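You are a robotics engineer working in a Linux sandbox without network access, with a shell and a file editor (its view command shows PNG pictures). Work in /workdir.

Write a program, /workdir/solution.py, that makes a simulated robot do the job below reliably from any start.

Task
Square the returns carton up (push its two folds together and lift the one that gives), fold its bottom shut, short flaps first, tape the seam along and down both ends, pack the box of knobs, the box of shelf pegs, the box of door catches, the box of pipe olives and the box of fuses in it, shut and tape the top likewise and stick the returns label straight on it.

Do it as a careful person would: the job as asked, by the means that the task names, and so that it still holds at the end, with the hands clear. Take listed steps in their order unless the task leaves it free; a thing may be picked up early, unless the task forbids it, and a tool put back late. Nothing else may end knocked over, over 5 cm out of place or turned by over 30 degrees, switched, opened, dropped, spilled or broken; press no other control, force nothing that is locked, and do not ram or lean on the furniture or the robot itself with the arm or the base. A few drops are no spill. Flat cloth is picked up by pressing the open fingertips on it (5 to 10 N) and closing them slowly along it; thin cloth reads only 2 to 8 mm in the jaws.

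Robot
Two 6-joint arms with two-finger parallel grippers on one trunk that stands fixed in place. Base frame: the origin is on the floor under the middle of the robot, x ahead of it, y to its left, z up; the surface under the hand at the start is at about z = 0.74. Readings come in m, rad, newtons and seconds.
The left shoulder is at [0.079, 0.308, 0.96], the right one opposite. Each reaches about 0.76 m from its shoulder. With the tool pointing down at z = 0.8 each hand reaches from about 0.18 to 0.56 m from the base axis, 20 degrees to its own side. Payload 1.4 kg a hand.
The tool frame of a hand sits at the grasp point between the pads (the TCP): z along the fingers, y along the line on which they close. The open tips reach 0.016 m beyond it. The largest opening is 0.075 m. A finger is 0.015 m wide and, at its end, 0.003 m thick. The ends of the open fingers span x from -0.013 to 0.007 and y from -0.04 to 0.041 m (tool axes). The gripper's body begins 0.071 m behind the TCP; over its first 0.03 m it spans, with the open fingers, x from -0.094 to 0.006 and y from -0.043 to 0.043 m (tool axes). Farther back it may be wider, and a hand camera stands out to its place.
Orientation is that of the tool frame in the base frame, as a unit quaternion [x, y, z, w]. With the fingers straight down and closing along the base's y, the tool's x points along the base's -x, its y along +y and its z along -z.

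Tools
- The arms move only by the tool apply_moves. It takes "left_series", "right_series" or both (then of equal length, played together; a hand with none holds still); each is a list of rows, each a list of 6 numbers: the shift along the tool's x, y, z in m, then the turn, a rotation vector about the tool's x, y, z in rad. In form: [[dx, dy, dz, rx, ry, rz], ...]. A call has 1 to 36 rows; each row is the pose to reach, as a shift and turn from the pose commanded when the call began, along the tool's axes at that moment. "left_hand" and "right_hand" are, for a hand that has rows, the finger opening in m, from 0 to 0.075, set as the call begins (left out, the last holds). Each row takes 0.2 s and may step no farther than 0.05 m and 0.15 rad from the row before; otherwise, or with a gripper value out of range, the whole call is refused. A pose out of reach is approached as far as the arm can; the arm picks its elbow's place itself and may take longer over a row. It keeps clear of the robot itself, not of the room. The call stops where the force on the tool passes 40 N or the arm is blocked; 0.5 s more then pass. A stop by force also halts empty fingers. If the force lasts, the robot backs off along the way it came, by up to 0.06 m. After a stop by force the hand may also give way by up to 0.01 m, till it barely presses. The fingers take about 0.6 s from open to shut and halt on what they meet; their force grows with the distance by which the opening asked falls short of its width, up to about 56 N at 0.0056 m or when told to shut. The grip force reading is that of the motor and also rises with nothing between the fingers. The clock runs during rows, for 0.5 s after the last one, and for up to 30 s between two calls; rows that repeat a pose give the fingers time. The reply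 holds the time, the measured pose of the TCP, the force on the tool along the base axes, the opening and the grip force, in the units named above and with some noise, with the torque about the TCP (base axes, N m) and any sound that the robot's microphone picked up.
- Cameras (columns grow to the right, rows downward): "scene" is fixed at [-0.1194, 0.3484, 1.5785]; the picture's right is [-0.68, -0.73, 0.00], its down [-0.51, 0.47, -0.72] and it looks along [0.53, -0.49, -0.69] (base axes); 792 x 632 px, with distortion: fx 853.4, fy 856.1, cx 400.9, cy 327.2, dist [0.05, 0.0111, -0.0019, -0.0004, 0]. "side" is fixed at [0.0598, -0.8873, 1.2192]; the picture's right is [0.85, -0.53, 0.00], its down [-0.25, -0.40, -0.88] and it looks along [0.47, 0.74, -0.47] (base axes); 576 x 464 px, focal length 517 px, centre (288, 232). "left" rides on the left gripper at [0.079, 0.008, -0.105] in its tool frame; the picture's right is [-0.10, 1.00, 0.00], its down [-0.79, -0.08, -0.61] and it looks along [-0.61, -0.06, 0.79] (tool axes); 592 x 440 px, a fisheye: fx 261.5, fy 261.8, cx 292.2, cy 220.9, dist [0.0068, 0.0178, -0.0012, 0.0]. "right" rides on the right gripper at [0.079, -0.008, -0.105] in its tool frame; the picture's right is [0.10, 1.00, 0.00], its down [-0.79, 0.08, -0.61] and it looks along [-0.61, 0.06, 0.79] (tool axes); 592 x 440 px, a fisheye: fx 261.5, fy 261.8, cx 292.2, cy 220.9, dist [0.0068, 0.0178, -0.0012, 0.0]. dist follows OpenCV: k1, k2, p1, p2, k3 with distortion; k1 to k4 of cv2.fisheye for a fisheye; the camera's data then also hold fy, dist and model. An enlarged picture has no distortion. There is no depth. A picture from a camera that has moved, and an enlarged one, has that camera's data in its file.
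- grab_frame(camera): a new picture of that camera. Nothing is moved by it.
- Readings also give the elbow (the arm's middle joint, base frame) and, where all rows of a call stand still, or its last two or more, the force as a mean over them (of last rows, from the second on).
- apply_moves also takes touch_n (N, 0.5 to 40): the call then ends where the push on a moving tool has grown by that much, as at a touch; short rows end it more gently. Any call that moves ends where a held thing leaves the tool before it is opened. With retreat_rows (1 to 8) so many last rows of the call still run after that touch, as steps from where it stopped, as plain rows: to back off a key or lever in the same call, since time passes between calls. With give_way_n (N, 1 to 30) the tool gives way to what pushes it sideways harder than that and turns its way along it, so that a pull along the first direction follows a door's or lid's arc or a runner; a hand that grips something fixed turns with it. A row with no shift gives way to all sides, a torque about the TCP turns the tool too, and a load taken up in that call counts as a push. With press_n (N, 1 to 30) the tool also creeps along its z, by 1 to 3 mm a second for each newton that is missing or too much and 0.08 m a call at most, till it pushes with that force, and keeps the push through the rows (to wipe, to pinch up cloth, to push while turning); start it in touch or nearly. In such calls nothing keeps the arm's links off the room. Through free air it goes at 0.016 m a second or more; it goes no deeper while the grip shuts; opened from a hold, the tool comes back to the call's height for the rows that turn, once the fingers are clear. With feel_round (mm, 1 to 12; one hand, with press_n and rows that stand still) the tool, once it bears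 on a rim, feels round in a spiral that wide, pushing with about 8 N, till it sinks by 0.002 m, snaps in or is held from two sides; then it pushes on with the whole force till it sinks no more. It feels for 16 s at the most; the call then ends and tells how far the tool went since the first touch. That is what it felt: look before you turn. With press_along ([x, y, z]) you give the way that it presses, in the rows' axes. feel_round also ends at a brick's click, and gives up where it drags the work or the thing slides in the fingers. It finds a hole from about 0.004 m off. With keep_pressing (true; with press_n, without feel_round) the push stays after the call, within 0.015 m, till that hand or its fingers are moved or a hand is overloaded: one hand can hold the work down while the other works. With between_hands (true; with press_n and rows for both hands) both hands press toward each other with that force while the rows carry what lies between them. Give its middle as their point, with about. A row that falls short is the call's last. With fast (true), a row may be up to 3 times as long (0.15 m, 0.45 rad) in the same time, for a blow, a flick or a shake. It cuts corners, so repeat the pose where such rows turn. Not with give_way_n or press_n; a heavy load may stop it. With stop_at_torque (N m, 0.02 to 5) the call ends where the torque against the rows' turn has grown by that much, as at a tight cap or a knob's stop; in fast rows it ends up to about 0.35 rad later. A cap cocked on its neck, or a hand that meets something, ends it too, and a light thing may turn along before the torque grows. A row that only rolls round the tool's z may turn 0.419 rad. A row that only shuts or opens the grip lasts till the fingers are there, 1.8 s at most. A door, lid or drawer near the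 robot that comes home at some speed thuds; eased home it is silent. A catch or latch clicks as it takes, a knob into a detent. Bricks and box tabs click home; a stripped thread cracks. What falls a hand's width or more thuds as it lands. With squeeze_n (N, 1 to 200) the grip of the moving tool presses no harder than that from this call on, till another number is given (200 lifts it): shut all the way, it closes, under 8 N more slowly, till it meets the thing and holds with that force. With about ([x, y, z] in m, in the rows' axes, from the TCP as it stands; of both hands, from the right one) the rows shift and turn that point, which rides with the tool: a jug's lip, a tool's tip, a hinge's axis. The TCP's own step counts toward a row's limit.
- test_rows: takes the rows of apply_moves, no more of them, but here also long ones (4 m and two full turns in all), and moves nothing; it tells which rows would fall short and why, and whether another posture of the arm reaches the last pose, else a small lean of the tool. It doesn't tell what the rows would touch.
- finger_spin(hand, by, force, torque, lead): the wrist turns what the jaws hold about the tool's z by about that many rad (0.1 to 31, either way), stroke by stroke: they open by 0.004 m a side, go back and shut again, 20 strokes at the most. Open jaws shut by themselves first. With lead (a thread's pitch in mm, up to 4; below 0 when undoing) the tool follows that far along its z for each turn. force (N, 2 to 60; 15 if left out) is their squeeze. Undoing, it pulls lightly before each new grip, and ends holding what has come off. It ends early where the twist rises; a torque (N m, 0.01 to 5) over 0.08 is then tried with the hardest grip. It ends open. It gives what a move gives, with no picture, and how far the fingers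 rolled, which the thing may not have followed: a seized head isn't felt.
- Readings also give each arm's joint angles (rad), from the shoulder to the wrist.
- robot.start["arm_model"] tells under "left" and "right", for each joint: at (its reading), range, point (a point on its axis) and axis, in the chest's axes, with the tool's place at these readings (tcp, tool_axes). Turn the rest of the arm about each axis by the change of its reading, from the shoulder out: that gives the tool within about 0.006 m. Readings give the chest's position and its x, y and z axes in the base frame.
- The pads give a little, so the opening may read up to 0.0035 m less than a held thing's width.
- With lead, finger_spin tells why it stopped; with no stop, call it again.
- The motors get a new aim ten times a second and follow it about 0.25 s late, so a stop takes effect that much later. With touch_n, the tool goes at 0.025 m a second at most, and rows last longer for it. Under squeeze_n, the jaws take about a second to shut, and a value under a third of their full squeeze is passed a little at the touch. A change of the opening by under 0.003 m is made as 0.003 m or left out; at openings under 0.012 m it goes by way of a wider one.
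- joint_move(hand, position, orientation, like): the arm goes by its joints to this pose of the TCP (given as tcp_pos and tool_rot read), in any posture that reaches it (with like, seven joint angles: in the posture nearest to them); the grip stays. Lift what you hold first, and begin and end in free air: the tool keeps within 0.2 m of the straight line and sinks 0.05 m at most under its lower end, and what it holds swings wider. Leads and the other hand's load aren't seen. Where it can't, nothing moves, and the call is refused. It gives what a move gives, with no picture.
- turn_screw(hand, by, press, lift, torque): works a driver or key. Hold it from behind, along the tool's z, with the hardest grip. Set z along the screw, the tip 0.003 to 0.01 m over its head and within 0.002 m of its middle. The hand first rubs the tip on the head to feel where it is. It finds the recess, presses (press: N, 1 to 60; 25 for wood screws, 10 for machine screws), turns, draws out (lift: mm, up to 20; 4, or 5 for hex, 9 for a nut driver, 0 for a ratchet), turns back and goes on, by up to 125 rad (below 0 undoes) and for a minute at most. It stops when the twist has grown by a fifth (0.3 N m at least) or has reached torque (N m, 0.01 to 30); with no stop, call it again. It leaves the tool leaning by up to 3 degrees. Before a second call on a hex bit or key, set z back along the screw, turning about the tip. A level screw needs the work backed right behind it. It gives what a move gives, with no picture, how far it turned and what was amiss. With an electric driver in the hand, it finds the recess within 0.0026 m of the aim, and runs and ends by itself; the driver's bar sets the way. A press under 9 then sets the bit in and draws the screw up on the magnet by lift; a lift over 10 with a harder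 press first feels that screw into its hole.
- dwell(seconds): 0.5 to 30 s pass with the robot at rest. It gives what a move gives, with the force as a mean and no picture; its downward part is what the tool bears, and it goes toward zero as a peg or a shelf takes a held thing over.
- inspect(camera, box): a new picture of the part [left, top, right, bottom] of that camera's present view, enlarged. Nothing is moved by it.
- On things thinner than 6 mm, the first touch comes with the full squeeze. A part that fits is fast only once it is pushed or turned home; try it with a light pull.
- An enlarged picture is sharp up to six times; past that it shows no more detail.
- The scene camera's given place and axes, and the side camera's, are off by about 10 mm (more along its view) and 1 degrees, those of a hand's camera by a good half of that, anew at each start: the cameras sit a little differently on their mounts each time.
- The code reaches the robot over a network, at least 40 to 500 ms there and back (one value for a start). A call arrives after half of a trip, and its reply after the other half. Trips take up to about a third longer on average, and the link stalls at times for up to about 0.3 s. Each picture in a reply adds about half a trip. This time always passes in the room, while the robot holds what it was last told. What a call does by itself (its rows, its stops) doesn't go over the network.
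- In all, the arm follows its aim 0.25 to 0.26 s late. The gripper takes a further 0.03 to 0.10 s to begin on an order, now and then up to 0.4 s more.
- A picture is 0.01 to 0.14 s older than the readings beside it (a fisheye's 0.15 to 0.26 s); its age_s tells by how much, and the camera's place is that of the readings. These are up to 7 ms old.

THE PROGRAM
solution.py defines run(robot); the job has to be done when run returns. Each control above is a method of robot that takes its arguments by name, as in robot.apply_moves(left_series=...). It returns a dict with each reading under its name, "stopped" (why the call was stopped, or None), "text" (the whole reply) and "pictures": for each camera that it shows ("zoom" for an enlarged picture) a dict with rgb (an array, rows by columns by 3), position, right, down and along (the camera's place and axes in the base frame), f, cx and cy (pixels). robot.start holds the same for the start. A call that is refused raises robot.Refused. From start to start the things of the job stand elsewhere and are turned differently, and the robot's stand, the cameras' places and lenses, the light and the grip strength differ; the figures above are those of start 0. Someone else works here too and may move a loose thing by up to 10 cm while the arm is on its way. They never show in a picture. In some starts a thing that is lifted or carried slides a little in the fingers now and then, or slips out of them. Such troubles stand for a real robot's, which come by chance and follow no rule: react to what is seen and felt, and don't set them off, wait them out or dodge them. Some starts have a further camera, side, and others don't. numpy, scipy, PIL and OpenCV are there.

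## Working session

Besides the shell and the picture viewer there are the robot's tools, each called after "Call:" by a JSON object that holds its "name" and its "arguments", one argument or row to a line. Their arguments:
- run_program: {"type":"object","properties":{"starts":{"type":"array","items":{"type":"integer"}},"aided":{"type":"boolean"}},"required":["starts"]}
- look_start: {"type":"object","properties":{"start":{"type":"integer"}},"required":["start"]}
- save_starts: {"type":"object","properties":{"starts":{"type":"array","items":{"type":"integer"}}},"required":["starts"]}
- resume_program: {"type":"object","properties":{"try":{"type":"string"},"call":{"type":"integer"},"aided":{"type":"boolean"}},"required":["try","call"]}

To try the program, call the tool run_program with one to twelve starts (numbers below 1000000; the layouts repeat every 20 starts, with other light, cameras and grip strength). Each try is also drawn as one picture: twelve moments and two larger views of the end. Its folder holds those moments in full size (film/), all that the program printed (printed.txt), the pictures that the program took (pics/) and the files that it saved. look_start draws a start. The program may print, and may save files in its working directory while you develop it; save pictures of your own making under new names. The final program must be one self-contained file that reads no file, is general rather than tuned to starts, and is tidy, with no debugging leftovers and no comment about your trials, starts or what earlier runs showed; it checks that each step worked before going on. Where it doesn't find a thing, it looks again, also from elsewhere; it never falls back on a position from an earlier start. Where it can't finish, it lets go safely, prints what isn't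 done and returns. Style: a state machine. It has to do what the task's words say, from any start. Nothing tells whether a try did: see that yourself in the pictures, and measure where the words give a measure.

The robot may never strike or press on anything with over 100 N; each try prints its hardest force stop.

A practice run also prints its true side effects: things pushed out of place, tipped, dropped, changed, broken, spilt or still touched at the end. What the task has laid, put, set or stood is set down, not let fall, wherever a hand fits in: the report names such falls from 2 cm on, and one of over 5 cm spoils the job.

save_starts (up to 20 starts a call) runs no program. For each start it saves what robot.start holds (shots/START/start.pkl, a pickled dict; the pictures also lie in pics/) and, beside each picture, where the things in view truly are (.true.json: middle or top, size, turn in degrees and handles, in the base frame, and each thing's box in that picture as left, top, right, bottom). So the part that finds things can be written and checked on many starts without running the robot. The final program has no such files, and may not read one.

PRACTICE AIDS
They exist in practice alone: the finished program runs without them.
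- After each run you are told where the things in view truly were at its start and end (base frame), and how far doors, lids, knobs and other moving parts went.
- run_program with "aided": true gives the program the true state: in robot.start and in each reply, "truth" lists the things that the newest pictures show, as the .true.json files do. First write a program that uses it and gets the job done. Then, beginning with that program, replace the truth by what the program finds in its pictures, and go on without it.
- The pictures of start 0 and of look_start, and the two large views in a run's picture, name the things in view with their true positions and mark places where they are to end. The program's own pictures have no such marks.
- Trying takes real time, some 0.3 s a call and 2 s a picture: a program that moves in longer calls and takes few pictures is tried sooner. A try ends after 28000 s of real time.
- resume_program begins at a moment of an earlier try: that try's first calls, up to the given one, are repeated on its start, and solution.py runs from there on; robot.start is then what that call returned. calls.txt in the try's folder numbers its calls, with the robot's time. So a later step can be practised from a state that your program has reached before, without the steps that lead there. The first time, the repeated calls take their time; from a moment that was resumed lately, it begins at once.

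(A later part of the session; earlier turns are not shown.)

```bash
cd /workdir && cat src/k_tape.py
```

```text
# ----------------------------------------------------------------------------
# Taping. The right hand draws the gun over the carton from its +x end to its -x end, the handle leading,
# while the left hand holds the flaps and the carton down.
# ----------------------------------------------------------------------------
END = LENGTH / 2 + BOARD
DOWN_THE_END = 0.052
STEADYING = vec(0, -2.5, -13)


def handle_grip(place, lean, side, cant=0.0):
    """The tool in the gun's frame, leaning toward the roller and canted round the handle.
    Its camera is on the roller's side, or (-1) on the other."""
    R = rot(X, cant) @ axes(vec(np.sin(lean), 0, -np.cos(lean)), x=times(side, X))
    return pose(vec(place, HANDLE[1], 0.008 * np.abs(cant) - 0.002), R)


HANDLE_OPENING = 0.054
WORKING_GRIP = handle_grip(-0.19, rad(22), 1)


def gun_at(carton, x, z, tilt):
    """The gun with its roller at a place in the plane of the seam, its handle raised by some angle (degrees)."""
    ahead = vec(np.cos(rad(tilt)), 0, -np.sin(rad(tilt)))
    side = vec(np.sin(rad(tilt)), 0, np.cos(rad(tilt)))
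    return carton.T @ pose(vec(x, 0, z), columns(ahead, side, np.cross(ahead, side)))


def gun_way(first, last):
    """Places and tilts of the gun: up the first end, along the top and down the other end, for the cut."""
    x = vec(END + ROLLER, END + ROLLER, 0.075, 0, ROLLER - END, -END - ROLLER, -END - ROLLER)
    z = vec(LID - DOWN_THE_END, LID, LID + ROLLER, LID + ROLLER, LID + ROLLER, LID - DOWN_THE_END, LID - DOWN_THE_END)
    return x, z, vec(first, first, first - 20, (first + last) / 2 - 10, last + 10, last, 60)


class Taping(Folding):
    def rate_handle(self, poses):
        """How well the right hand can come down on the lying gun in each of some poses."""
        return self.rate("right", chained(over(poses, 0.07), poses), HANDLE_OPENING, ("table", GUN), gripped=self.room["table"])

    def shift_gun(self, places, worth):
        """Carries the gun close over the table, in whatever grip serves, to the best of some places."""
        def way(place, share):
            return between(self.things[GUN].T @ pose(HANDLE), place @ pose(HANDLE), share) @ pose(-HANDLE)

        place, lean, side, cant = choices((-0.195, -0.235, -0.275), rad([-22, -10, 0, 10, 22, 34, 46]), (1, -1), rad([0, -12, -26, -40]))
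        grips, gun, arm = handle_grip(place, lean, side, cant), self.things[GUN], self.arms["right"]
        picks = self.rate_handle(gun.T @ grips)
        picks[gaps_of(arm.balls(arm.linkage.inverse(gun.T @ grips[:, 0])[0], 0.02), [], gripped=gun.bounds()) < -0.008] = -1
        ease = np.minimum(picks, 0.01) + (0.2 * place + 0.05 * cant - 0.015 * np.abs(lean))[:, 0]
        plans = [(-1,)]
        for i in [i for i in np.argsort(-ease) if picks[i] > 0.003]:
            room = np.minimum(self.rate_handle(places[:, None] @ grips[i]),
                              self.rate("right", way(places[:, None], vec(0.25, 0.5, 0.75)) @ grips[i], 0.02, ("table", GUN)))
            score = np.where(room > 0.003, ease[i] + np.minimum(room, 0.012) + worth + 1, -1)
            if score.max(initial=-1) > 0:
                plans.append((score.max(), i, np.argmax(score)))
            if len(plans) > 8:
                break
        _, i, k = plans[best(np.array([plan[0] for plan in plans]), "shift the gun")]
        note("  gun to", origin(places[k]).round(3), deg(yaw_of(axis(places[k], 0))).round(), place[i], deg(lean[i]), side[i], deg(cant[i]))  # DEV
        self.grasp("right", GUN, grips[i, 0], HANDLE_OPENING)
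        poses = raised(way(places[k], np.linspace(0, 1, 9)) @ grips[i, 0], 0.012)
        self.move({"right": poses}, speed=0.08, turn=0.5, hold=1)
        self.leave("right", places[k], HANDLE_OPENING)

    def gun_places(self, reach, turns):
        """Free places for the gun round the one where it was found, and how far they are from that."""
        line = np.linspace(-reach, reach, 15 if reach > 0.03 else 5)
        dx, dy, turn = choices(line, line, turns)
        middle = self.gun_home @ pose(GUN_MIDDLE)
        places = (shifted(middle, vec(dx, dy, 0)) @ pose(R=rot(Z, turn)) @ pose(-GUN_MIDDLE))[:, 0]
        zone = [block(site, LENGTH + 0.3, WIDTH + 0.15, 0.3) for site in (self.bottom_site, self.top_site) if reach > 0.03]
        free = self.free_places(self.things[GUN], places, 0.015, [GUN], zone)
        return places[free], (np.hypot(dx, dy) + 0.08 * np.abs(turn))[free, 0]

    def resting_places(self):
        """Places where the gun can be taken and laid down in the working grip."""
        places, far = self.gun_places(0.22, rad(np.arange(0, 101, 10)))
        room = self.rate_handle(places[:, None] @ WORKING_GRIP)
        return places[room > 0.008], (np.minimum(room, 0.018) - 0.1 * far)[room > 0.008]

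    def take_gun(self):
        for _ in range(3):
            if self.rate_handle(self.things[GUN].T @ WORKING_GRIP[None, None])[0] < 0.004:
                self.shift_gun(*self.resting_places())
        self.pick("right", GUN, WORKING_GRIP, HANDLE_OPENING)

    def lay_gun(self):
        places, worth = self.resting_places()
        self.put("right", places[best(worth + 1, "lay the gun down")], HANDLE_OPENING)

    def stow_gun(self):
        """Puts the gun back as it was found."""
        for _ in range(3):
            distance, angle = gap(self.things[GUN].T @ pose(GUN_MIDDLE), self.gun_home @ pose(GUN_MIDDLE))
            if distance < 0.026 and angle < rad(14):
                return
            places, far = self.gun_places(0.014, rad([-8, -4, 0, 4, 8]))
            self.shift_gun(places, -0.6 * far)
        raise Trouble("the gun isn't back in its place")

    def plan_taping(self, carton):
        """The gun's tilts at the two ends, and the left hand's holds across the seam and beside it."""
        shut, right, left = carton.folded(range(4), SHUT), self.arms["right"], self.arms["left"]
        balls = Gun().balls()
        held = np.column_stack([at(inv(WORKING_GRIP), balls[:, :3]), balls[:, 3]])
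        first, last = choices((95, 100, 105, 110), (20, 25, 30, 35))
        poses = gun_at(carton, *(np.broadcast_to(v, (len(first), 1, 7))[:, 0] for v in gun_way(first, last))) @ WORKING_GRIP
        room = self.rate("right", poses, 0.02, ["carton", GUN], touched=shut.blocks(), held=held)
        k = int(np.argmax(np.minimum(room, 0.012) - 0.0002 * (np.abs(first - 105) + np.abs(last - 30))[:, 0]))
        middles, radii = right.linkage.balls(right.linkage.inverse(poses[k])[0], 0.02, held)

        def hold(poses, width, force, stages, cost, **exempt):
            other = middles[stages].reshape(-1, 3), np.tile(radii, len(middles[stages]))
            wrench = np.append(along(carton.T, force), NOWHERE)
            room = np.minimum(self.rate("left", chained(raised(poses, 0.07), poses), width, ["carton", GUN], other=other, **exempt),
                              self.rate("left", poses, width, list(self.room), wrench=wrench))
            told = left.bearing(poses[:, 0], wrench)[1]
            strain = left.strain(poses[:, 0], told)
            room, fine = np.minimum(room, 0.13 - 0.11 * strain), room > -0.01
            P, sizes = left.balls(told[fine])
            room[fine] = np.minimum(room[fine], off_balls(P[:, :BODY.start], sizes[:BODY.start], *other))
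            i = int(np.argmax(2 * np.minimum(room, 0.016) - 0.014 * strain - cost[:, 0]))
            return room[i], inv(carton.T) @ poses[i, 0]

        x, lean, tip, turn, face = choices((-0.01, -0.03, -0.05, -0.07), rad(np.arange(0, 46, 5)), rad([-8, 0, 8]), rad([-15, 0, 15]), (0, math.pi))
        across = hold(carton.T @ tip_at(vec(x, 0, LID), rot(X, tip) @ aimed(turn, lean, face)), OPEN, -18 * Z, slice(3),
                      0.05 * np.abs(x + 0.03) + 0.02 * np.abs(tip) + 0.015 * np.abs(turn), gripped=shut.blocks())
        x, yaw, lean, roll = choices((-0.08, -0.06, -0.04, -0.02), rad(np.arange(-130, -29, 10)),
                                     rad(np.arange(30, 66, 7)), rad(np.arange(-180, 180, 30)))
        beside = hold(tip_at(at(carton.T, vec(x, 0.064, LID)), aimed(yaw, lean, roll)), 0, STEADYING, slice(2, None),
                      0.2 * np.abs(x + 0.02), touched=shut.blocks())
        note("  taping", first[k], last[k], room[k].round(3), across[0].round(3), origin(across[1]).round(3), axis(across[1], 2).round(2), beside[0].round(3), origin(beside[1]).round(3), axis(beside[1], 2).round(2))  # DEV
        return min(room[k], across[0], beside[0]), (first[k, 0], last[k, 0]), across[1], beside[1]

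    def hold_flaps(self, hold):
        """Presses both long flaps down with the open left hand, then narrows it to the seam."""
        self.travel({"left": raised(self.carton.T @ hold, 0.085)}, {"left": OPEN}, margin=0.015)
        self.confirm_carton(["left"])
        T = self.carton.T @ hold
        self.move({"left": raised(T, 0.07)})
        self.settle("left")
        self.move({"left": Path(raised(T, vec(0.045, 0.02, 0)), times(vec(2, 10, 18), -Z))}, speed=0.06)
        self.move({"left": Path(T, -15 * Z)}, grip={"left": 0.03}, hold=3)
        self.eyes.expect(self.carton.folded(range(4), SHUT), carton_doubt(0.005, 0.04, 0.03))
        if self.off_course("left")[2] > 0.015:
            raise Trouble("the flaps haven't gone down")

    def gauge_gun(self):
        """Looks at the gun in the hand, for where its roller is."""
        name, grip, width = self.holding["right"]
        tool = self.arms["right"].now
        gun = HeldGun(tool, grip)
        views = self.views(corners(gun.bounds()))
        for view in views:
            view.screen = view.screen[:-len(self.arms["right"].held)]
        fit = self.eyes.refine(gun, views, vec(0.003, 0.001, 0.003, 0.01, 0.05, 0.01), self.screens(), starts=(30, 4, 1))
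        self.show("gauge", views, fit)  # DEV
        note("  roller in hand off by", (1000 * at(inv(gun.T), origin(fit.thing.T))).round(1))  # DEV
        if fit.share > 0.4:
            self.holding["right"] = name, inv(fit.thing.T) @ tool, width

    def tape(self):
        """One strip: up the first end, along the seam, down the other end, and the cut."""
        if "right" not in self.holding:
            self.watch()
            self.centre()
            self.take_gun()
        score, (first, last), across, beside = self.plan_taping(self.carton)
        best(np.array([score + 0.004]), "tape the carton where it stands")
        arm = self.arms["right"]

        def roller():
            p = at(inv(self.carton.T) @ arm.now @ inv(self.holding["right"][1]), NOWHERE)
            note("    roller", (1000 * p).round(), self.heard)  # DEV
            return p

        def draw(x, z, tilt, push=NOWHERE, speed=0.04, lead=NOWHERE, **options):
            grip = self.holding["right"][1]
            poses = shifted(gun_at(self.carton, np.atleast_1d(x), z, np.asarray(tilt, float)) @ grip, along(self.carton.T, lead))
            self.move({"right": Path(poses, along(self.carton.T, push), origin(inv(grip)))}, speed, 0.45, **options)
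            self.check_hold("right")

        def roll(places, z, lead):
            """Rolls along the seam from place to place, steering by where the roller has got to."""
            for x in places:
                draw(x, z, np.interp(x, xs[4:0:-1], tilts[4:0:-1]), -7.5 * Z, 0.05, lead)
                lead = np.clip(lead + (vec(x, 0, 0) - roller()) * (0.8, 0.6, 0), -0.02, 0.02)
            return lead

        xs, zs, tilts = gun_way(first, last)
        self.approach("right", gun_at(self.carton, xs[:3] + vec(0.035, 0, 0), zs[:3], tilts[:3]) @ WORKING_GRIP, margin=0.018)
        self.hold_flaps(across)
        self.gauge_gun()
        self.watch()
        draw(xs[0] + 0.012, zs[0], first)
        self.settle("right")
        draw(xs[0] - 0.006, zs[0], first)
        x, self.heard = roller()[0], []
        draw(x, zs[0], first, -5 * X, speed=0.08, hold=1)
        draw(x, LID - 0.012, first, -5 * X, hold=1)
        roller()  # DEV
        draw(x, roller()[2], first, speed=0.08)
        draw(vec(x + 0.004, x, END - 0.012), vec(LID, LID + 0.026, LID + 0.022), first - vec(0, 5, 10), speed=0.06)
        self.settle("right")
        draw(END - 0.012, zs[2] - 0.006, first - 10)
        z = roller()[2]
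        draw(END - 0.012, z, first - 10, vec(-1, 0, -8), speed=0.08, hold=1)
        lead = roll((0.085, xs[2] - 0.01), z, NOWHERE)
        self.shift_hold(beside)
        lead = roll((0.025, -0.015, -0.055, -0.085, -0.1, xs[4]), z, lead)
        draw(roller()[0], z, tilts[4], speed=0.08)
        self.eyes.loosen(carton_doubt(0.003, 0.02))
        self.watch(["left"])
        draw(vec(-END, xs[5] - 0.012, xs[5] - 0.01), vec(z + 0.008, z, LID - 0.012), last, speed=0.06)
        self.settle("right")
        draw(xs[5] + 0.006, LID - 0.012, last)
        x = roller()[0]
        draw(x, LID - 0.012, last, 5 * X, speed=0.08, hold=1)
        draw(x, zs[5], last, 5 * X, hold=1)
        roller()  # DEV
        self.cut(lambda tilt, force: draw(roller()[0], zs[5], tilt, force * X, speed=0.05))
        draw(vec(x, x - 0.03, x - 0.035), vec(zs[5], zs[5], LID + 0.04), 55, speed=0.08)
        self.lift_left()
        self.stand_back(["left"])
        self.lay_gun()

    def lift_left(self):
        T = self.arms["left"].now
        self.move({"left": chained(T, raised(T, 0.055))}, speed=0.12)

    def shift_hold(self, beside):
        """Takes the left hand off the seam and presses the carton down beside it."""
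        self.lift_left()
        self.travel({"left": raised(self.carton.T @ beside, 0.035)}, {"left": 0}, margin=0.012)
        self.eyes.loosen(carton_doubt(0.003, 0.02, flaps=dict.fromkeys(LONG, 0.06)))
        self.watch(["left"])
        T = self.carton.T @ beside
        self.move({"left": Path(chained(raised(T, 0.02), T, T), times(vec(0, 0, 1), along(self.carton.T, STEADYING)))}, speed=0.08)

    def cut(self, tilt_to):
        """Tilts the gun against the end till its blade is heard to part the tape."""
        self.heard = []
        for tilt, force in ((45, 4), (56, 5), (66, 6), (75, 6)):
            tilt_to(tilt, force)
            if "snap" in self.heard:
                return

    def taped_shares(self):
        """How much of the seam, and of its way down each end, shows tape."""
        carton, shares = self.carton, []
        down = LID - np.arange(0.006, 0.036, 0.003)
        for part, hand, normal in ((vec(np.arange(0.006 - END, END - 0.005, 0.004), 0, LID), "right", Z),
                                   (vec(END, 0, down), "right", X), (vec(-END, 0, down), "left", -X)):
            P = at(carton.T, part[:, None] + times(vec(-0.012, 0.012, -0.05, 0.05), Y) + 0.002 * normal)
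            self.face(hand, P[::4, 0], along(carton.T, normal), 0.7)
            tones, seen = self.eyes.take(hand).sample(P, carton.blocks())
            strength = norm(tones[..., 1:])
            more = strength[:, :2].mean(1) - np.median(strength[:, 2:][seen[:, 2:]]) if seen[:, 2:].any() else 0
            shares.append(np.mean((more > 0.18)[seen[:, :2].all(1)]) if seen[:, :2].all(1).any() else 0.0)
            note("  tape", "".join("?" if not s else str(int(np.clip(10 * m, 0, 9))) for m, s in zip(more + 0 * strength[:, 0], seen[:, :2].all(1))))  # DEV
        return shares

    def check_tape(self):
        self.eyes.loosen(carton_doubt(0.006, 0.05, flaps=dict.fromkeys(LONG, 0.04)))
        self.watch()
        seam, *ends = self.taped_shares()
        note("  taped", np.round([seam, *ends], 2))  # DEV
        return seam > 0.9 and min(ends) > 0.6 and self.least(LONG) > 80
```

```bash
cd /workdir && cat src/b_room.py src/c_motion.py
```

```text
# ----------------------------------------------------------------------------
# Keeping clear. The arms are chains of balls, the things in the room are blocks.
# ----------------------------------------------------------------------------
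TABLE = 0.74


def block(T, *size):
    """A block round the origin of T."""
    return T, vec(*size) / 2


def corners(blocks):
    signs = np.hstack(choices(*[(-1, 1)] * 3))
    return np.concatenate([at(T, signs * half) for T, half in blocks])


def spread(blocks):
    """Twenty-five points across the middle of each block."""
    return np.concatenate([at(T, np.hstack(choices(*[np.linspace(-1, 1, 5)] * 2, [0])) * half) for T, half in blocks])


FIXTURES = {"robot": [block(pose((0.03, 0, 0.6)), 0.265, 0.92, 0.6), block(pose((-0.05, 0, 1.2)), 0.1, 0.1, 1)],
            "table": [block(pose((0.7, 0, TABLE - 0.1)), 1.2, 3, 0.2)]}


def off_blocks(P, blocks):
    """Distance from points to the nearest of some blocks, below zero inside."""
    flat = P.reshape(-1, 3).T
    least = np.full(flat.shape[1], 1.0)
    for T, half in blocks:
        d = np.abs(T[:3, :3].T @ (flat - T[:3, 3:])) - half[:, None]
        out = np.maximum(d, 0)
        least = np.minimum(least, np.sqrt((out * out).sum(0)) + np.minimum(d.max(0), 0))
    return least.reshape(P.shape[:-1])


def off_balls(P, radii, middles, sizes):
    """For each posture, the least gap between two sets of balls."""
    square = dot(P, P)[..., None] + dot(middles, middles)[..., None, :] - 2 * P @ np.swapaxes(middles, -1, -2)
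    return (np.sqrt(np.maximum(square, 0)) - radii[:, None] - sizes).min((-1, -2))


def gaps_of(balls, solid, touched=(), gripped=(), other=None):
    """The least gap of an arm in each posture, to itself, to blocks and to other balls. The fingertips and
    what they hold may meet the blocks that are touched, the whole fingers those that are gripped."""
    P, radii = balls
    first = FORE.start - 3
    least = off_balls(P[..., BODY.start:, :], radii[BODY.start:], P[..., :4, :], radii[:4])
    for blocks, last in ((solid, None), (touched, TIPS.start), (gripped, FINGERS.start)):
        if len(blocks):
            least = np.minimum(least, (off_blocks(P[..., first:last, :], blocks) - radii[first:last]).min(-1))
    if len(radii) > FINGERS.stop:
        held, arm = slice(FINGERS.stop, None), slice(FORE.stop)
        least = np.minimum(least, off_balls(P[..., held, :], radii[held], P[..., arm, :], radii[arm]))
    if other is not None:
        least = np.minimum(least, off_balls(P, radii, *other))
    return least


def joint_line(a, b, step=0.04):
    return np.linspace(a, b, 2 + int(np.abs(b - a).max() / step))


def joint_distance(a, b):
    return norm((a - b) * (1, 1, 0.8, 0.5, 0.4, 0.25))


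def route(start, goal, gaps, margin):
    """Postures along a way through joint space that keeps the margin, but for near its two ends; or None."""
    ends = np.array([start, goal])
    at_ends = np.minimum(gaps(ends) - 0.002, margin)
    rng = np.random.default_rng(0)

    def free(a, b):
        Q = joint_line(a, b)
        need = np.minimum(margin, (at_ends + 0.06 * joint_distance(Q[:, None], ends)).min(1))
        return bool((gaps(Q) >= need).all())

    def branch(tree, i):
        return [] if i < 0 else branch(tree, tree[1][i]) + [tree[0][i]]

    def shortened(way):
        for _ in range(40):
            if len(way) < 3:
                break
            i, j = np.sort(rng.choice(len(way) - 1, 2, replace=False))
            a, b = (way[k] + (way[k + 1] - way[k]) * rng.choice([0, rng.random(), 1]) for k in (i, j))
            if free(a, b):
                way = way[:i + 1] + [a, b] + way[j + 1:]
                way = [q for k, q in enumerate(way) if k == 0 or joint_distance(q, way[k - 1]) > 1e-9]
        return np.concatenate([[start]] + [joint_line(a, b)[1:] for a, b in zip(way, way[1:])])

    if free(start, goal):
        return joint_line(start, goal)
    trees = [([start], [-1]), ([goal], [-1])]
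    for turn in range(900):
        grown, other = trees[turn % 2], trees[1 - turn % 2]
        wish = ends[rng.integers(2)] + rng.normal(size=6) * rng.choice([0.15, 0.4, 0.9])
        wish = np.clip(wish, JOINT_LOW + 0.08, JOINT_HIGH - 0.08)
        i = int(np.argmin(joint_distance(np.array(grown[0]), wish)))
        new = grown[0][i] + (wish - grown[0][i]) * min(1.0, 0.4 / joint_distance(wish, grown[0][i]))
        if not free(grown[0][i], new):
            continue
        grown[0].append(new)
        grown[1].append(i)
        j = int(np.argmin(joint_distance(np.array(other[0]), new)))
        if free(new, other[0][j]):
            way = branch(grown, len(grown[0]) - 1) + branch(other, j)[::-1]
            return shortened(way if turn % 2 == 0 else way[::-1])
    return None


# ----------------------------------------------------------------------------
# Moving the arms.
# ----------------------------------------------------------------------------
ROW_TIME, ROW_SHIFT, ROW_TURN, ROWS = 0.2, 0.049, 0.148, 36
SIDE = {"left": 1, "right": -1}
PARKED = {hand: pose((0.27, 0.5 * side, 1.0), aimed(0.75 * side, 0.35)) for hand, side in SIDE.items()}


class Slipped(Trouble):
    """A held thing has left the fingers."""


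class Path:
    """Poses for a tool, and how it is to push in each: with a force at a point of the tool, and a twist."""

    def __init__(self, poses, force=NOWHERE, point=TIP, twist=NOWHERE):
        self.poses = np.reshape(poses, (-1, 4, 4))
        force = np.broadcast_to(force, (len(self.poses), 3))
        self.wrench = np.hstack([force, twist + np.cross(along(self.poses, point), force)])


class Arm:
    """One arm: where it is, where it is meant to be, and what it holds."""

    def __init__(self, hand, reply):
        self.hand = hand
        self.linkage = AS_READ[hand]
        self.read(reply)
        self.rest()
        self.let_go()

    def read(self, reply):
        R = Rotation.from_quat(reply[self.hand + "_tool_rot"]).as_matrix()
        self.reported = pose(reply[self.hand + "_tcp_pos"], R)
        self.readings = AS_READ[self.hand].inverse(self.reported)[0]
        self.angles = reply[self.hand + "_joint angles"]
        self.width = reply[self.hand + "_gripper_width"]

    def rest(self):
        """Takes the present posture for the one that is commanded."""
        self.meant = self.sent = self.readings
        self.wrench, self.trend, self.trim = np.zeros((3, 6))

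    def take(self, weight, middle, balls=NO_BALLS):
        self.weight, self.middle, self.held = weight, middle, balls

    def let_go(self):
        self.take(0.0, NOWHERE)

    @property
    def joints(self):
        """The readings, less what the joints give under the present load."""
        return self.readings - self.linkage.give * (self.sent - self.readings)

    @property
    def now(self):
        return self.linkage.forward(self.joints)

    @property
    def goal(self):
        return self.linkage.forward(self.meant)

    def balls(self, Q=None, width=None):
        return self.linkage.balls(self.joints if Q is None else Q, self.width if width is None else width, self.held)

    def bearing(self, poses, wrench):
        """The postures for some poses, and those to command so that the soft joints hold them under load."""
        Q = self.linkage.inverse(poses)[0]
        load = np.concatenate(np.broadcast_arrays(Z, np.cross(along(poses, self.middle), Z)), -1) * self.weight
        return Q, Q + self.linkage.torques(Q, wrench + load) * (1 + self.linkage.give) / STIFFNESS

    def strain(self, poses, loaded):
        """How far commanded postures lie ahead of their poses, as a share of what an arm bears for long."""
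        distance, angle = gap(self.linkage.forward(loaded), poses)
        return np.maximum(distance / 0.12, angle / 0.42)

    def commands(self, poses, wrench, brief=False):
        """The postures to command for a row of poses, each joint led by as much as friction holds it back."""
        (Q, loaded), trends = self.bearing(poses, wrench), []
        if not brief:
            loaded = Q + times(1 / np.maximum(self.strain(poses, loaded), 1), loaded - Q)
        for step in np.diff(np.vstack([self.meant, Q]), axis=0):
            self.trend = np.clip(self.trend + step / 0.006, -1, 1)
            trends.append(self.trend)
        self.meant, self.wrench = Q[-1], wrench[-1]
        return np.clip(loaded + FRICTION_LAG * trends + self.trim, JOINT_LOW, JOINT_HIGH)


class Motion:
    """Plans free ways for the two arms, and turns poses in the base frame into rows."""

    def __init__(self, robot):
        self.robot = robot
        self.arms = {hand: Arm(hand, robot.start) for hand in HANDS}
        self.room = dict(FIXTURES)
        self.heard = []

    def read(self, reply):
        for arm in self.arms.values():
            arm.read(reply)
        self.heard += [sound.strip() for sound in str(reply.get("heard") or "").split(",") if sound]
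        self.reply = reply  # DEV
        return reply

    def blocks(self, but=()):
        return [b for name, blocks in self.room.items() if name not in but for b in blocks]

    def rate(self, hand, poses, width=0.0, but=(), solid=(), held=NO_BALLS, wrench=None, **exempt):
        """How well an arm can take each row of poses: about its least gap, in m, or below zero."""
        arm = self.arms[hand]
        Q, spare = arm.linkage.inverse(poses)
        if wrench is not None:
            loaded = arm.bearing(poses, wrench)[1]
            spare = np.minimum(spare, 0.05 + np.minimum(loaded - JOINT_LOW, JOINT_HIGH - loaded).min(-1))
        spare = np.atleast_1d(spare.min(-1))
        score, reached = spare - 1, spare > 0.04
        if reached.any():
            balls = arm.linkage.balls(Q.reshape(-1, *Q.shape[-2:])[reached], width, held)
            gaps = gaps_of(balls, [*self.blocks(but), *solid], **exempt)
            score[reached] = np.minimum(gaps.min(-1), 0.08 * spare[reached])
        return score

    def move(self, paths, speed=0.1, turn=0.7, grip=None, hold=0, brief=False, **options):
        """Takes each hand of paths through its poses, all in step, and sets the grips that are named."""
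        paths = {hand: path if isinstance(path, Path) else Path(path) for hand, path in paths.items()}
        count = max([len(path.poses) for path in paths.values()] + [1])
        ways, lengths = {}, np.zeros(count)
        for hand in {*paths, *(grip or ())}:
            arm = self.arms[hand]
            poses, wrench = arm.goal[None], arm.wrench[None]
            if hand in paths:
                poses, wrench = np.concatenate([poses, paths[hand].poses]), np.vstack([wrench, paths[hand].wrench])
            index = np.minimum(np.arange(count + 1), len(poses) - 1)
            ways[hand] = poses[index], wrench[index]
            told = arm.linkage.forward(arm.bearing(*ways[hand])[1])
            distance, angle = gap(told[:-1], told[1:])
            lengths = np.max([lengths, distance / (speed * ROW_TIME), angle / (turn * ROW_TIME)], 0)
        marks = np.concatenate([[0], np.cumsum(lengths + 1e-6)])
        stops = [0] + [marks[i + 1] for i in range(count) if i == count - 1 or lengths[i:i + 2].max() > 1]
        rows = np.concatenate([np.linspace(a, b, math.ceil(b - a) + 1)[1:] for a, b in zip(stops, stops[1:])])
        place = np.interp(np.pad(rows, (0, hold), "edge"), marks, np.arange(count + 1))
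        i = np.minimum(place.astype(int), count - 1)
        s = place - i
        self.send({hand: self.arms[hand].commands(between(poses[i], poses[i + 1], s),
                                                  wrench[i] + times(s, wrench[i + 1] - wrench[i]), brief)
                   for hand, (poses, wrench) in ways.items()}, grip, **options)

    def send(self, postures, grip=None, **options):
        """Plays rows of postures, with more of them between those that lie too far apart."""
        postures = {hand: np.vstack([self.arms[hand].sent, Q]) for hand, Q in postures.items()}
        while True:
            poses = {hand: AS_READ[hand].forward(Q) for hand, Q in postures.items()}
            steps = [np.maximum(*np.divide(gap(T[:-1], T[1:]), [[ROW_SHIFT], [ROW_TURN]])) for T in poses.values()]
            long = np.flatnonzero(np.max(steps, 0) > 1)
            if not len(long):
                break
            postures = {hand: np.insert(Q, long + 1, (Q[long] + Q[long + 1]) / 2, 0) for hand, Q in postures.items()}
        call = {hand + "_hand": float(width) for hand, width in (grip or {}).items()}
        first = 0
        while first < len(steps[0]):
            rows = {hand: inv(T[first]) @ T[first + 1:first + 1 + ROWS] for hand, T in poses.items()}
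            wide = np.max([gap(S, pose())[1] for S in rows.values()], 0) > 2.6
            n = int(np.argmax(wide)) if wide.any() else len(wide)
            for hand, S in rows.items():
                call[hand + "_series"] = np.hstack([origin(S), rotvec(S[:, :3, :3])])[:n].round(6).tolist()
            reply = self.read(self.robot.apply_moves(**call, **options))
            first, call = first + n, {}
            for hand, Q in postures.items():
                self.arms[hand].sent = Q[first]
            self.trace(postures, first == len(steps[0]))  # DEV
            self.check(reply, postures)

    def check(self, reply, hands):
        """Raises Trouble if a call was cut short, with the commanded poses known again."""
        short = [key for key in reply if key.startswith(("left hand", "right hand"))]
        if not reply["stopped"] and not short:
            return
        for hand in sorted(HANDS, key=lambda hand: hand in hands):
            self.anchor(self.arms[hand])
        why = reply["stopped"] or short[0]
        raise (Slipped if "left the tool" in why else Trouble)(why.split(";")[0])

    def anchor(self, arm):
        """Commands an arm to stay where it is."""
        arm.rest()
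        turn = Rotation.from_matrix(arm.reported[:3, :3]).as_quat()
        try:
            self.read(self.robot.joint_move(hand=arm.hand, position=origin(arm.reported).tolist(),
                                            orientation=turn.tolist(), like=arm.angles))
        except self.robot.Refused:
            arm.rest()

    def grip(self, widths, hold=2, **options):
        self.move({}, grip=widths, hold=hold, **options)

    def off_course(self, hand):
        arm = self.arms[hand]
        return origin(arm.now) - origin(arm.goal)

    def settle(self, *hands, within=0.002):
        """Takes up what the joints' friction has left of the way to the poses that are meant.
        A hand that is farther off has met something, and is left as it is."""
        for most in (0.014, 0.022, 0.022):
            postures = {}
            for arm in map(self.arms.get, hands):
                distance, angle = gap(arm.now, arm.goal)
                if within < max(distance, 0.1 * angle) < most:
                    left = np.clip(arm.meant - arm.joints, -0.06, 0.06)
                    trend = np.where(np.abs(left) > 0.002, np.sign(left), arm.trend)
                    arm.trim = arm.trim + np.where(trend * arm.trend > 0, left, 0)
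                    arm.trend = trend
                    postures[arm.hand] = arm.commands(arm.goal[None], arm.wrench[None]).repeat(2, 0)
            if not postures:
                return
            self.send(postures)
            hands, within = list(postures), 1.4 * within

    def way(self, hand, T, width, other, margin):
        """Postures along a free way to a pose, with the other arm in the posture given, if any; or None."""
        arm, solid = self.arms[hand], self.blocks()
        partner = None if other is None else self.arms[OTHER[hand]].balls(other)
        goal = np.clip(arm.linkage.inverse(T)[0], JOINT_LOW, JOINT_HIGH)
        if gaps_of(arm.balls(goal, width), [], other=partner) < 0.002:
            return None

        def gaps(Q):
            out = dot(arm.linkage.chain(Q)[0][..., 4, :] - SHOULDER[hand], heading(Q[..., 0]))
            return np.minimum(out - 0.03, gaps_of(arm.balls(Q, width), solid, other=partner))

        return route(arm.meant, goal, gaps, margin)

    def ways(self, goals, widths, margin):
        """A free way for each hand, if they go one after the other; or None."""
        orders = [list(goals), list(goals)[::-1]][:len(goals)]
        for order, margin in [(order, m) for m in (margin, margin / 2, margin / 5) for order in orders]:
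            ways, other = {}, self.arms[OTHER[order[0]]].joints
            for hand in order:
                ways[hand] = self.way(hand, goals[hand], widths[hand], other, margin)
                if ways[hand] is None:
                    break
                other = ways[hand][-1]
            else:
                return ways
        for hand in goals: note("  no way", hand, origin(self.arms[hand].now).round(2), origin(goals[hand]).round(2), "other", origin(self.arms[OTHER[hand]].now).round(2), [(n, round(float(gaps_of(self.arms[hand].balls(Q, widths[hand]), b)), 3)) for Q in (self.arms[hand].meant, self.arms[hand].linkage.inverse(goals[hand])[0]) for n, b in self.room.items() if gaps_of(self.arms[hand].balls(Q, widths[hand]), b) < 0.01], [round(float(gaps_of(self.arms[hand].balls(Q, widths[hand]), [], other=self.arms[OTHER[hand]].balls())), 3) for Q in (self.arms[hand].meant, self.arms[hand].linkage.inverse(goals[hand])[0])])  # DEV
        return None

    def travel(self, goals, grip=None, margin=0.025, speed=0.23):
        """Goes to poses through free air, round whatever is in the way: both arms at once where they can."""
        grip = grip or {}
        widths = {hand: max(self.arms[hand].width, grip.get(hand, 0)) for hand in goals}
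        ways = self.ways(goals, widths, margin)
        if ways is None and len(goals) == 2 and goals is not PARKED:
            self.travel(PARKED)
            ways = self.ways(goals, widths, margin)
        if ways is None:
            raise Trouble("an arm finds no free way")
        turns = [{hand: Q} for hand, Q in ways.items()]
        if len(ways) == 2:
            count = max(map(len, ways.values()))
            both = {hand: ndimage.zoom(Q, (count / len(Q), 1), order=1, mode="nearest") for hand, Q in ways.items()}
            left, right = (self.arms[hand].balls(both[hand], widths[hand]) for hand in HANDS)
            if off_balls(*left, *right).min() > margin:
                turns = [both]
        for postures in turns:
            for hand in postures:
                self.arms[hand].trim = np.zeros(6)
            self.move({hand: self.arms[hand].linkage.forward(Q) for hand, Q in postures.items()}, speed, 0.68,
                      {hand: grip[hand] for hand in postures if hand in grip}, hold=1)

    def calls(self):  # DEV
        return getattr(self.robot, "_n", 1) - 1 + getattr(self, "base", 0)  # DEV

    def trace(self, hands, last):  # DEV
        reply = self.reply  # DEV
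        s = f"[{self.calls()}] t={reply['time_s']:.1f}"  # DEV
        for h in sorted(hands):  # DEV
            arm = self.arms[h]  # DEV
            e = (origin(arm.now) - origin(arm.goal)) * 1000 * last  # DEV
            a = deg(gap(arm.now, arm.goal)[1]) * last  # DEV
            s += f" {h[0]} p={(origin(arm.now) * 1000).round().astype(int).tolist()} e={e.round().astype(int).tolist()} a={a:.0f} F={np.round(reply[h + '_force']).astype(int).tolist()} w={arm.width * 1000:.0f}{'/%.0f' % reply[h + '_gripper_force'] if reply[h + '_gripper_force'] > 3 and arm.width > 0.0009 else ''}".replace(", ", ",")  # DEV
        s += "".join(f" | {k}: {v}" for k, v in reply.items() if v and not k.startswith(("left_", "right_", "chest", "text", "time_s", "pictures", "truth", "arm_model", "stops so", "stopped in")) and "joints allow" not in k)  # DEV
        note("   ", s[:300])  # DEV
```

```bash
cd /workdir && cat src/g_bench.py src/m_job.py
```

```text
# ----------------------------------------------------------------------------
# What all steps share: looking, making way, picking up and putting down.
# ----------------------------------------------------------------------------
class Moved(Trouble):
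    """A thing is not where it was when the step was planned."""


def best(score, why, least=0.0):
    """The index of the best of some choices, if that is good enough."""
    k = int(np.argmax(score))
    note(f"  plan {why}: {score[k]:.4f} ({int((score > least).sum())} of {len(score)})")  # DEV
    if score[k] < least:
        raise Trouble(f"the arms can't {why}")
    return k


def hovering(T, by=0.06):
    """A tool drawn off its work, half up and half back."""
    return shifted(T, times(by, unit(Z - axis(T, 2))))


def over(T, by):
    """The same, but in the plane of the jaws."""
    up = Z - times(axis(T, 1) @ Z, axis(T, 1))
    return shifted(T, times(by, unit(up - axis(T, 2))))


def gazes(target, distances):
    """Tool poses from which a hand's camera has a point in plain sight, beside the fingers."""
    azimuth, height, roll, far = choices(rad(np.arange(0, 360, 20)), rad([28, 42, 56, 70, 84]),
                                         rad(np.arange(0, 360, 30)), distances)
    ray = aimed(azimuth, math.pi / 2 - height, roll)
    return pose(target - times(far, ray[..., 2]), ray @ rot(X, rad(-22))) @ inv(HAND_CAMERA)


class Bench(Motion):
    """The robot at its bench, and what it knows of the things there."""

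    def __init__(self, robot):
        super().__init__(robot)
        self.things = {}
        self.holding = {}

    @property
    def carton(self):
        return self.eyes.carton

    def whim(self, shape):
        """A little chance for the scores of some choices, so that a step that failed is tried another way."""
        tries = self.tries[self.state]
        return 0.002 * min(tries, 3) * np.random.default_rng(tries).random(shape)

    def enter(self, name, thing):
        """Notes where a thing lies."""
        self.things[name] = thing
        self.room[name] = thing.bounds()

    def screens(self, *but):
        """What may hide a thing from a camera."""
        return self.blocks((*FIXTURES, "card", "unseen", *but))

    def swept(self, hand, poses, width=0.0):
        """The balls of an arm in all of some poses."""
        middles, radii = self.arms[hand].balls(self.arms[hand].linkage.inverse(poses.reshape(-1, 4, 4))[0], width)
        return middles.reshape(-1, 3), np.tile(radii, len(middles))

    def vantage(self, hand, target, other, distances=(0.3, 0.38, 0.46), worth=None, solid=()):
        """A pose near the present one from which to look at a point, clear of the other arm's balls.
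        Where there is none, the hand's parking pose."""
        arm = self.arms[hand]
        poses = gazes(target, distances)
        room = self.rate(hand, poses, arm.width, solid=solid, held=arm.held, other=other)
        poses, room = poses[room > 0.01, 0], room[room > 0.01]
        if not len(poses):
            return PARKED[hand]
        Q = arm.linkage.inverse(poses)[0]
        score = 60 * np.minimum(room, 0.03) - 0.5 * joint_distance(Q, arm.joints) + 0.8 * axis(poses, 2) @ -Z
        score += 3 * np.minimum(SIDE[hand] * (origin(poses)[:, 1] - target[1]), 0.2)
        return poses[np.argmax(score + (worth(Q, poses) if worth else 0))]

    def approach(self, hand, poses, width=None, margin=0.025, sweep=()):
        """Takes a hand to the first of some poses. Before that, the other arm gets out of the way of all
        of them, and of the blocks that the work will sweep through."""
        arm, idle, poses = self.arms[hand], self.arms[OTHER[hand]], poses.reshape(-1, 4, 4)
        widest, sweep = max(arm.width, width or 0), [(T, half + 0.02) for T, half in sweep]
        way = self.way(hand, poses[0], widest, None, margin / 2)
        middles, radii = self.swept(hand, poses if way is None else chained(arm.linkage.forward(way[::-3]), poses), widest)
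        if gaps_of(idle.balls(), [*self.blocks(FIXTURES), *sweep], other=(middles, radii + 0.015)) < 0.01:
            aside = self.vantage(idle.hand, origin(self.carton.T), (middles, radii + 0.02), solid=sweep)
            blocked = self.ways({idle.hand: aside}, {idle.hand: idle.width}, margin) is None
            self.travel(PARKED if blocked else {idle.hand: aside})
        self.travel({hand: poses[0]}, None if width is None else {hand: width}, margin)

    def face(self, hand, points, normal, least):
        """Takes a hand's camera to where it sees some points of a surface, near enough to its normal (a cosine)."""
        def worth(Q, poses):
            eyes = origin(poses @ HAND_CAMERA)
            return 10 * (np.minimum(unit(eyes - middle) @ normal, least) - screened(eyes[:, None], points, self.carton.blocks()).mean(1))

        middle = points.mean(0)
        self.travel({hand: self.vantage(hand, middle, self.arms[OTHER[hand]].balls(), (0.22, 0.28, 0.36), worth)})

    def stand_back(self, hands=HANDS):
        """Takes hands to where they see the carton."""
        def worth(Q, poses):
            """The arm is not to hide the carton from the scene camera."""
            middles, radii = self.arms[hand].balls(Q)
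            return -2.5 * behind(origin(self.eyes.fixed["scene"].T), points, middles, radii).mean(-1)

        target, points, goals = origin(self.carton.T), corners(self.carton.blocks()[1::3] + self.carton.blocks()[::3]), {}
        for hand in hands:
            other = OTHER[hand]
            balls = self.swept(other, goals[other], OPEN) if other in goals else self.arms[other].balls()
            goals[hand] = self.vantage(hand, target, balls, worth=worth)
        self.travel(goals)

    def views(self, P, hands=HANDS):
        """New views of some points, from the fixed cameras and from the hands that face them."""
        views = [self.eyes.take(name, P) for name in self.eyes.fixed]
        for arm in map(self.arms.get, hands):
            rays = unit(at(inv(arm.linkage.camera(arm.joints)), P))
            if np.mean((rays[:, 2] > 0.55) & (rays[:, 1] < 0.3)) > 0.15:
                views.append(self.eyes.take(arm.hand))
        return views

    def shapes(self):
        """The shapes that the carton may have come to."""
        return [self.carton]

    def watch(self, hands=HANDS):
        """Looks at the carton. Where it isn't as expected, searches for it, also in other shapes."""
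        views, others = self.views(corners(self.carton.blocks()), hands), self.screens("carton")
        fit = self.eyes.fit(views, others)
        self.show("watch", views, fit)  # DEV
        if fit.share < 0.68:
            views = [self.eyes.take(name) for name in self.eyes.fixed] + [view for view in views if view.camera in HANDS]
            fit = self.seek(views, others, self.shapes(), fit)
        fit = self.unfold(views, others, fit)
        if fit.share < 0.5 or fit.count < 40:
            raise Trouble("the carton isn't seen")
        self.eyes.believe(fit)
        self.views_seen = views

    def seek(self, views, others, shapes, fit):
        """The best fit of the carton in any of some shapes, anywhere near."""
        loose = carton_doubt(0.01, 0.06, 0.1, dict.fromkeys(range(4), 0.15), height=0.003)
        known = self.eyes.carton, self.eyes.cov.copy()
        for shape in shapes:
            for guess in search(views[-3:], shape, 0.14, rad(np.arange(-36, 37, 4)), 3):
                self.eyes.expect(guess, loose)
                trial = self.eyes.fit(views, others, starts=(16, 4))
                if trial.evidence > fit.evidence + 10:
                    fit, known = trial, (guess, self.eyes.cov.copy())
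            if fit.share > 0.85:
                break
        self.eyes.carton, self.eyes.cov = known
        self.show("seek", views, fit)  # DEV
        return fit

    def unfold(self, views, others, fit):
        """A better fit, where one of the upper flaps stands otherwise than it was thought to."""
        met, carton = np.concatenate(fit.met), fit.thing
        for side in range(4):
            own = met[fit.part == 3 * side + 1]
            if len(own) < 6 or np.mean(own > 0.3) > 0.45:
                continue
            angles = rad(np.arange(-20, 116, 4))
            scores = [sum(evidence(Outline(view, carton.folded([side], angle), others).met(1.5)) for view in views)
                      for angle in angles]
            carton = carton.folded([side], angles[int(np.argmax(scores))])
        if max(abs(angle - fit.thing.flaps[key]) for key, angle in carton.flaps.items()) < rad(6):
            return fit
        known = self.eyes.carton, self.eyes.cov.copy()
        self.eyes.expect(carton, carton_doubt(0.004, 0.03, 0.03, dict.fromkeys(range(4), 0.06), height=0.002))
        trial = self.eyes.fit(views, others, starts=(8, 1))
        self.show("unfold", views, trial)  # DEV
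        if trial.evidence > fit.evidence + 5:
            return trial
        self.eyes.carton, self.eyes.cov = known
        return fit

    def confirm_carton(self, hands=HANDS):
        """Looks at the carton once more before touching it."""
        before = self.carton.T
        self.eyes.loosen(carton_doubt(0.003, 0.015, 0.005))
        self.watch(hands)
        distance, angle = gap(before, self.carton.T)
        if distance > 0.02 or angle > 0.15:
            raise Moved("the carton has moved")

    def find(self, name):
        """Searches the table for a thing, from one place after another."""
        thing = self.things[name]
        middle = at(thing.T, thing.heart)
        self.room.pop(name, None)
        for reach, offset in ((0.15, None), (0.2, NOWHERE), (0.7, 0.15 * Y), (0.7, -0.15 * Y)):
            if offset is not None:
                hand = "left" if middle[1] + offset[1] > -0.1 else "right"
                self.travel({hand: self.vantage(hand, middle + offset, self.arms[OTHER[hand]].balls())})
            views = [self.eyes.take(camera) for camera in (*self.eyes.fixed, *HANDS)]
            spans = [np.clip(middle[i] + vec(-reach, reach), *limits) for i, limits in enumerate(self.table)]
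            found = self.eyes.locate(thing.postures(), views, *spans, self.screens(), 0.6 if offset is None else 0.45)
            self.show("find " + name, views, self.eyes.last)  # DEV
            if found:
                return self.enter(name, found)
        self.room[name] = thing.bounds()
        raise Trouble(f"the {name} can't be found")

    def confirm(self, name, hand):
        """Looks at a thing from close by, before it is touched or after it has been put down."""
        thing = self.things[name]
        views = self.views(corners(thing.bounds()), [hand])
        fit = self.eyes.refine(thing, views, doubt(0.005, 0.1), self.screens(name), starts=(30, 4, 1))
        self.show("confirm " + name, views, fit)  # DEV
        if fit.share > 0.45 and fit.count >= 12:
            self.enter(name, fit.thing.placed(level(fit.thing.T, origin(thing.T)[2])))
        else:
            self.find(name)
        distance, angle = gap(thing.T, self.things[name].T)
        return distance < 0.02 and angle < 0.3

    def grasp(self, hand, name, grip, opening, skew=0.0):
        """Grips a thing with the tool at a pose in the thing's frame; a skewed grip turns it into line."""
        def place():
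            return self.things[name].T @ pose(R=rot(Z, skew)) @ grip

        self.approach(hand, chained(over(place(), 0.07), place()), opening)
        if not self.confirm(name, hand):
            raise Moved(f"the {name} has moved")
        thing, arm = self.things[name], self.arms[hand]
        self.move({hand: over(place(), 0.04)})
        self.settle(hand)
        self.move({hand: place()}, speed=0.07)
        self.settle(hand)
        if norm(self.off_course(hand)) > 0.008:
            self.move({hand: over(place(), 0.05)})
            raise Trouble(f"the {hand} hand doesn't get down round the {name}")
        self.grip({hand: 0}, squeeze_n=thing.squeeze)
        across, size = np.abs(axis(grip, 1)), 2 * thing.bounds()[0][1]
        if not size[np.argmax(across)] - 0.008 < arm.width < across @ size + 0.008:
            raise Trouble(f"the {hand} hand has missed the {name}")
        balls = thing.balls()
        arm.take(thing.weight, at(inv(grip), thing.middle), np.column_stack([at(inv(grip), balls[:, :3]), balls[:, 3]]))
        self.holding[hand] = name, grip, arm.width
        del self.room[name]

    def pick(self, hand, name, grip, opening, skew=0.0):
        self.grasp(hand, name, grip, opening, skew)
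        self.move({hand: over(self.arms[hand].goal, 0.05)})
        self.check_hold(hand)

    def check_hold(self, hand):
        name, _, width = self.holding[hand]
        if self.arms[hand].width < width - 0.008:
            raise Slipped(f"the {name} has left the {hand} hand")

    def release(self, hand, place, opening):
        """Opens the hand where the thing that it holds has come to rest."""
        name = self.holding.pop(hand)[0]
        self.arms[hand].let_go()
        self.grip({hand: opening})
        self.enter(name, self.things[name].placed(place))

    def put(self, hand, place, opening):
        """Carries what a hand holds to a place on the table and leaves it there."""
        T = place @ self.holding[hand][1]
        self.approach(hand, chained(over(T, 0.05), T), margin=0.018)
        self.check_hold(hand)
        self.move({hand: chained(raised(T, 0.02), raised(T, 0.008))})
        self.leave(hand, place, opening)

    def leave(self, hand, place, opening):
        name, grip, _ = self.holding[hand]
        self.move({hand: raised(place @ grip, -0.003)}, speed=0.04)
        self.release(hand, place, opening)
        self.move({hand: over(place @ grip, vec(0.03, 0.07))}, speed=0.15, hold=1)
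        self.confirm(name, hand)

    def free_places(self, thing, places, margin, but=(), also=()):
        """At which of some places a thing stands on the table, with a margin to everything else."""
        P = at(places[:, None], spread(thing.placed(pose()).bounds()))
        foot = P[:, -25:]
        on = np.all([(foot[..., i] > low + 0.005) & (foot[..., i] < high - 0.005) for i, (low, high) in enumerate(self.table)], (0, 2))
        on[on] = off_blocks(P[on], [*self.blocks((*FIXTURES, *but)), *also]).min(1) > margin
        return on


# ----------------------------------------------------------------------------
# The job.
# ----------------------------------------------------------------------------
class State(enum.IntEnum):
    (SURVEY, CLEAR, SQUARE, STAND, BOTTOM_SHORT, BOTTOM_LONG, BOTTOM_TAPE, TURN, PACK,
     TOP_SHORT, TOP_LONG, TOP_TAPE, STOW, LABEL, DONE) = range(15)


AIMS = ("find the things", "make room for the carton", "square the carton up", "stand it on end",
        "fold the bottom's short flaps", "fold the bottom's long flaps", "tape the bottom", "turn the carton over",
        "pack the boxes", "fold the top's short flaps", "fold the top's long flaps", "tape the top",
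        "put the tape gun back", "stick the label on")
TRIES = 5


class Job(Labelling):
    """Each state's step returns the state to go to, or None for the next one. A step that meets trouble is
    backed out of and tried again from what is seen then."""

    def __init__(self, robot):
        super().__init__(robot)
        self.state = State.SURVEY
        self.tries = dict.fromkeys(State, 0)
        self.packed = {}
        self.label_in_hand = None

    @property
    def site(self):
        return self.top_site if self.state >= State.TURN else self.bottom_site

    def steps(self):
        return {State.SURVEY: self.survey, State.CLEAR: self.clear, State.SQUARE: self.square, State.STAND: self.stand,
                State.BOTTOM_SHORT: self.fold_short, State.BOTTOM_LONG: self.fold_long, State.BOTTOM_TAPE: self.seal,
                State.TURN: self.turn, State.PACK: self.pack_next,
                State.TOP_SHORT: self.fold_short, State.TOP_LONG: self.fold_long, State.TOP_TAPE: self.seal,
                State.STOW: self.stow_gun, State.LABEL: self.label}

    def run(self):
        while self.state is not State.DONE:
            if self.checkpoint(): return  # DEV
            try:
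                self.state = self.steps()[self.state]() or State(self.state + 1)
            except (Trouble, self.robot.Refused) as trouble:
                print(f"While trying to {AIMS[self.state]}: {trouble}.")
                note("!!! TROUBLE", self.state.name, trouble)  # DEV
                self.tries[self.state] += 1
                self.recover()
                if self.tries[self.state] >= TRIES:
                    return print("Not done:", "; ".join(AIMS[self.state:]) + ".")
                self.state = self.fall_back()
        self.checkpoint()  # DEV
        print("The carton is packed, taped and labelled.")

    def fall_back(self):
        """The state that suits the carton as it is seen after some trouble."""
        if self.state in (State.SQUARE, State.STAND) and self.carton.corner < rad(45):
            return State.CLEAR
        if self.state in (State.STAND, State.BOTTOM_SHORT, State.BOTTOM_LONG):
            return max(self.state, State.BOTTOM_SHORT) if self.on_end() else State.STAND
        return self.state

    def clear(self):
        self.bottom_site, self.top_site = self.choose_site(BOTTOM_SITES, 0.16), self.choose_site(TOP_SITES, 0.1)
        self.make_room(self.keep_out(), open_carton(self.top_site))

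    def seal(self):
        self.tape()
        if not self.check_tape():
            if self.tries[self.state] < 2:
                raise Trouble("the tape has gaps")
            print("The tape may still have gaps.")

    def turn(self):
        if self.least(LONG) > 70:
            self.eyes.expect(self.carton.folded(range(4), SHUT).upended(), carton_doubt(0.003, 0.015))
        if not self.on_end():
            self.turn_over()
        if not self.on_end():
            raise Trouble("the carton isn't upright")

    def pack_next(self):
        waiting = [name for name in BOXES if name not in self.packed]
        if waiting:
            self.centre()
            self.pack(waiting[0])
            return State.PACK

    def recover(self):
        """Takes the load off both hands, sets down what they hold, stands back and looks."""
        for step in (self.ease_off, self.set_down, self.look_again):
            try:
                step()
            except (Trouble, self.robot.Refused) as trouble:
                note("!!! in recovery", step.__name__, trouble)  # DEV
                print(f"While backing off: {trouble}.")

    def ease_off(self):
        self.move({hand: arm.now for hand, arm in self.arms.items()})
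        empty = [hand for hand in HANDS if hand not in self.holding and not (hand == "left" and self.label_in_hand)]
        self.grip({hand: max(self.arms[hand].width, 0.03) for hand in empty if self.arms[hand].width > 0.0009} or {"left": self.arms["left"].width})
        for hand, arm in self.arms.items():
            if gaps_of(arm.balls(), self.blocks()) < 0.02:
                ways = chained(backed(arm.now, 0.05), hovering(arm.now, 0.06), raised(arm.now, 0.06))[:, None]
                self.move({hand: ways[np.argmax(self.rate(hand, ways, arm.width, held=arm.held))]})

    def set_down(self):
        for hand, (name, grip, width) in list(self.holding.items()):
            if self.arms[hand].width < width - 0.008:
                del self.holding[hand]
                self.arms[hand].let_go()
                self.things[name] = self.things[name].placed(level(self.arms[hand].now @ inv(grip), origin(self.things[name].T)[2]))
                self.find(name)
            else:
                self.put(hand, self.things[name].T, min(OPEN, width + 0.024))

    def look_again(self):
        if self.state is not State.SURVEY:
            self.eyes.loosen(carton_doubt(0.008, 0.06, 0.04, dict.fromkeys(range(4), 0.1)))
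            self.stand_back()
            self.watch()


def run(robot):
    Job(robot).run()
```

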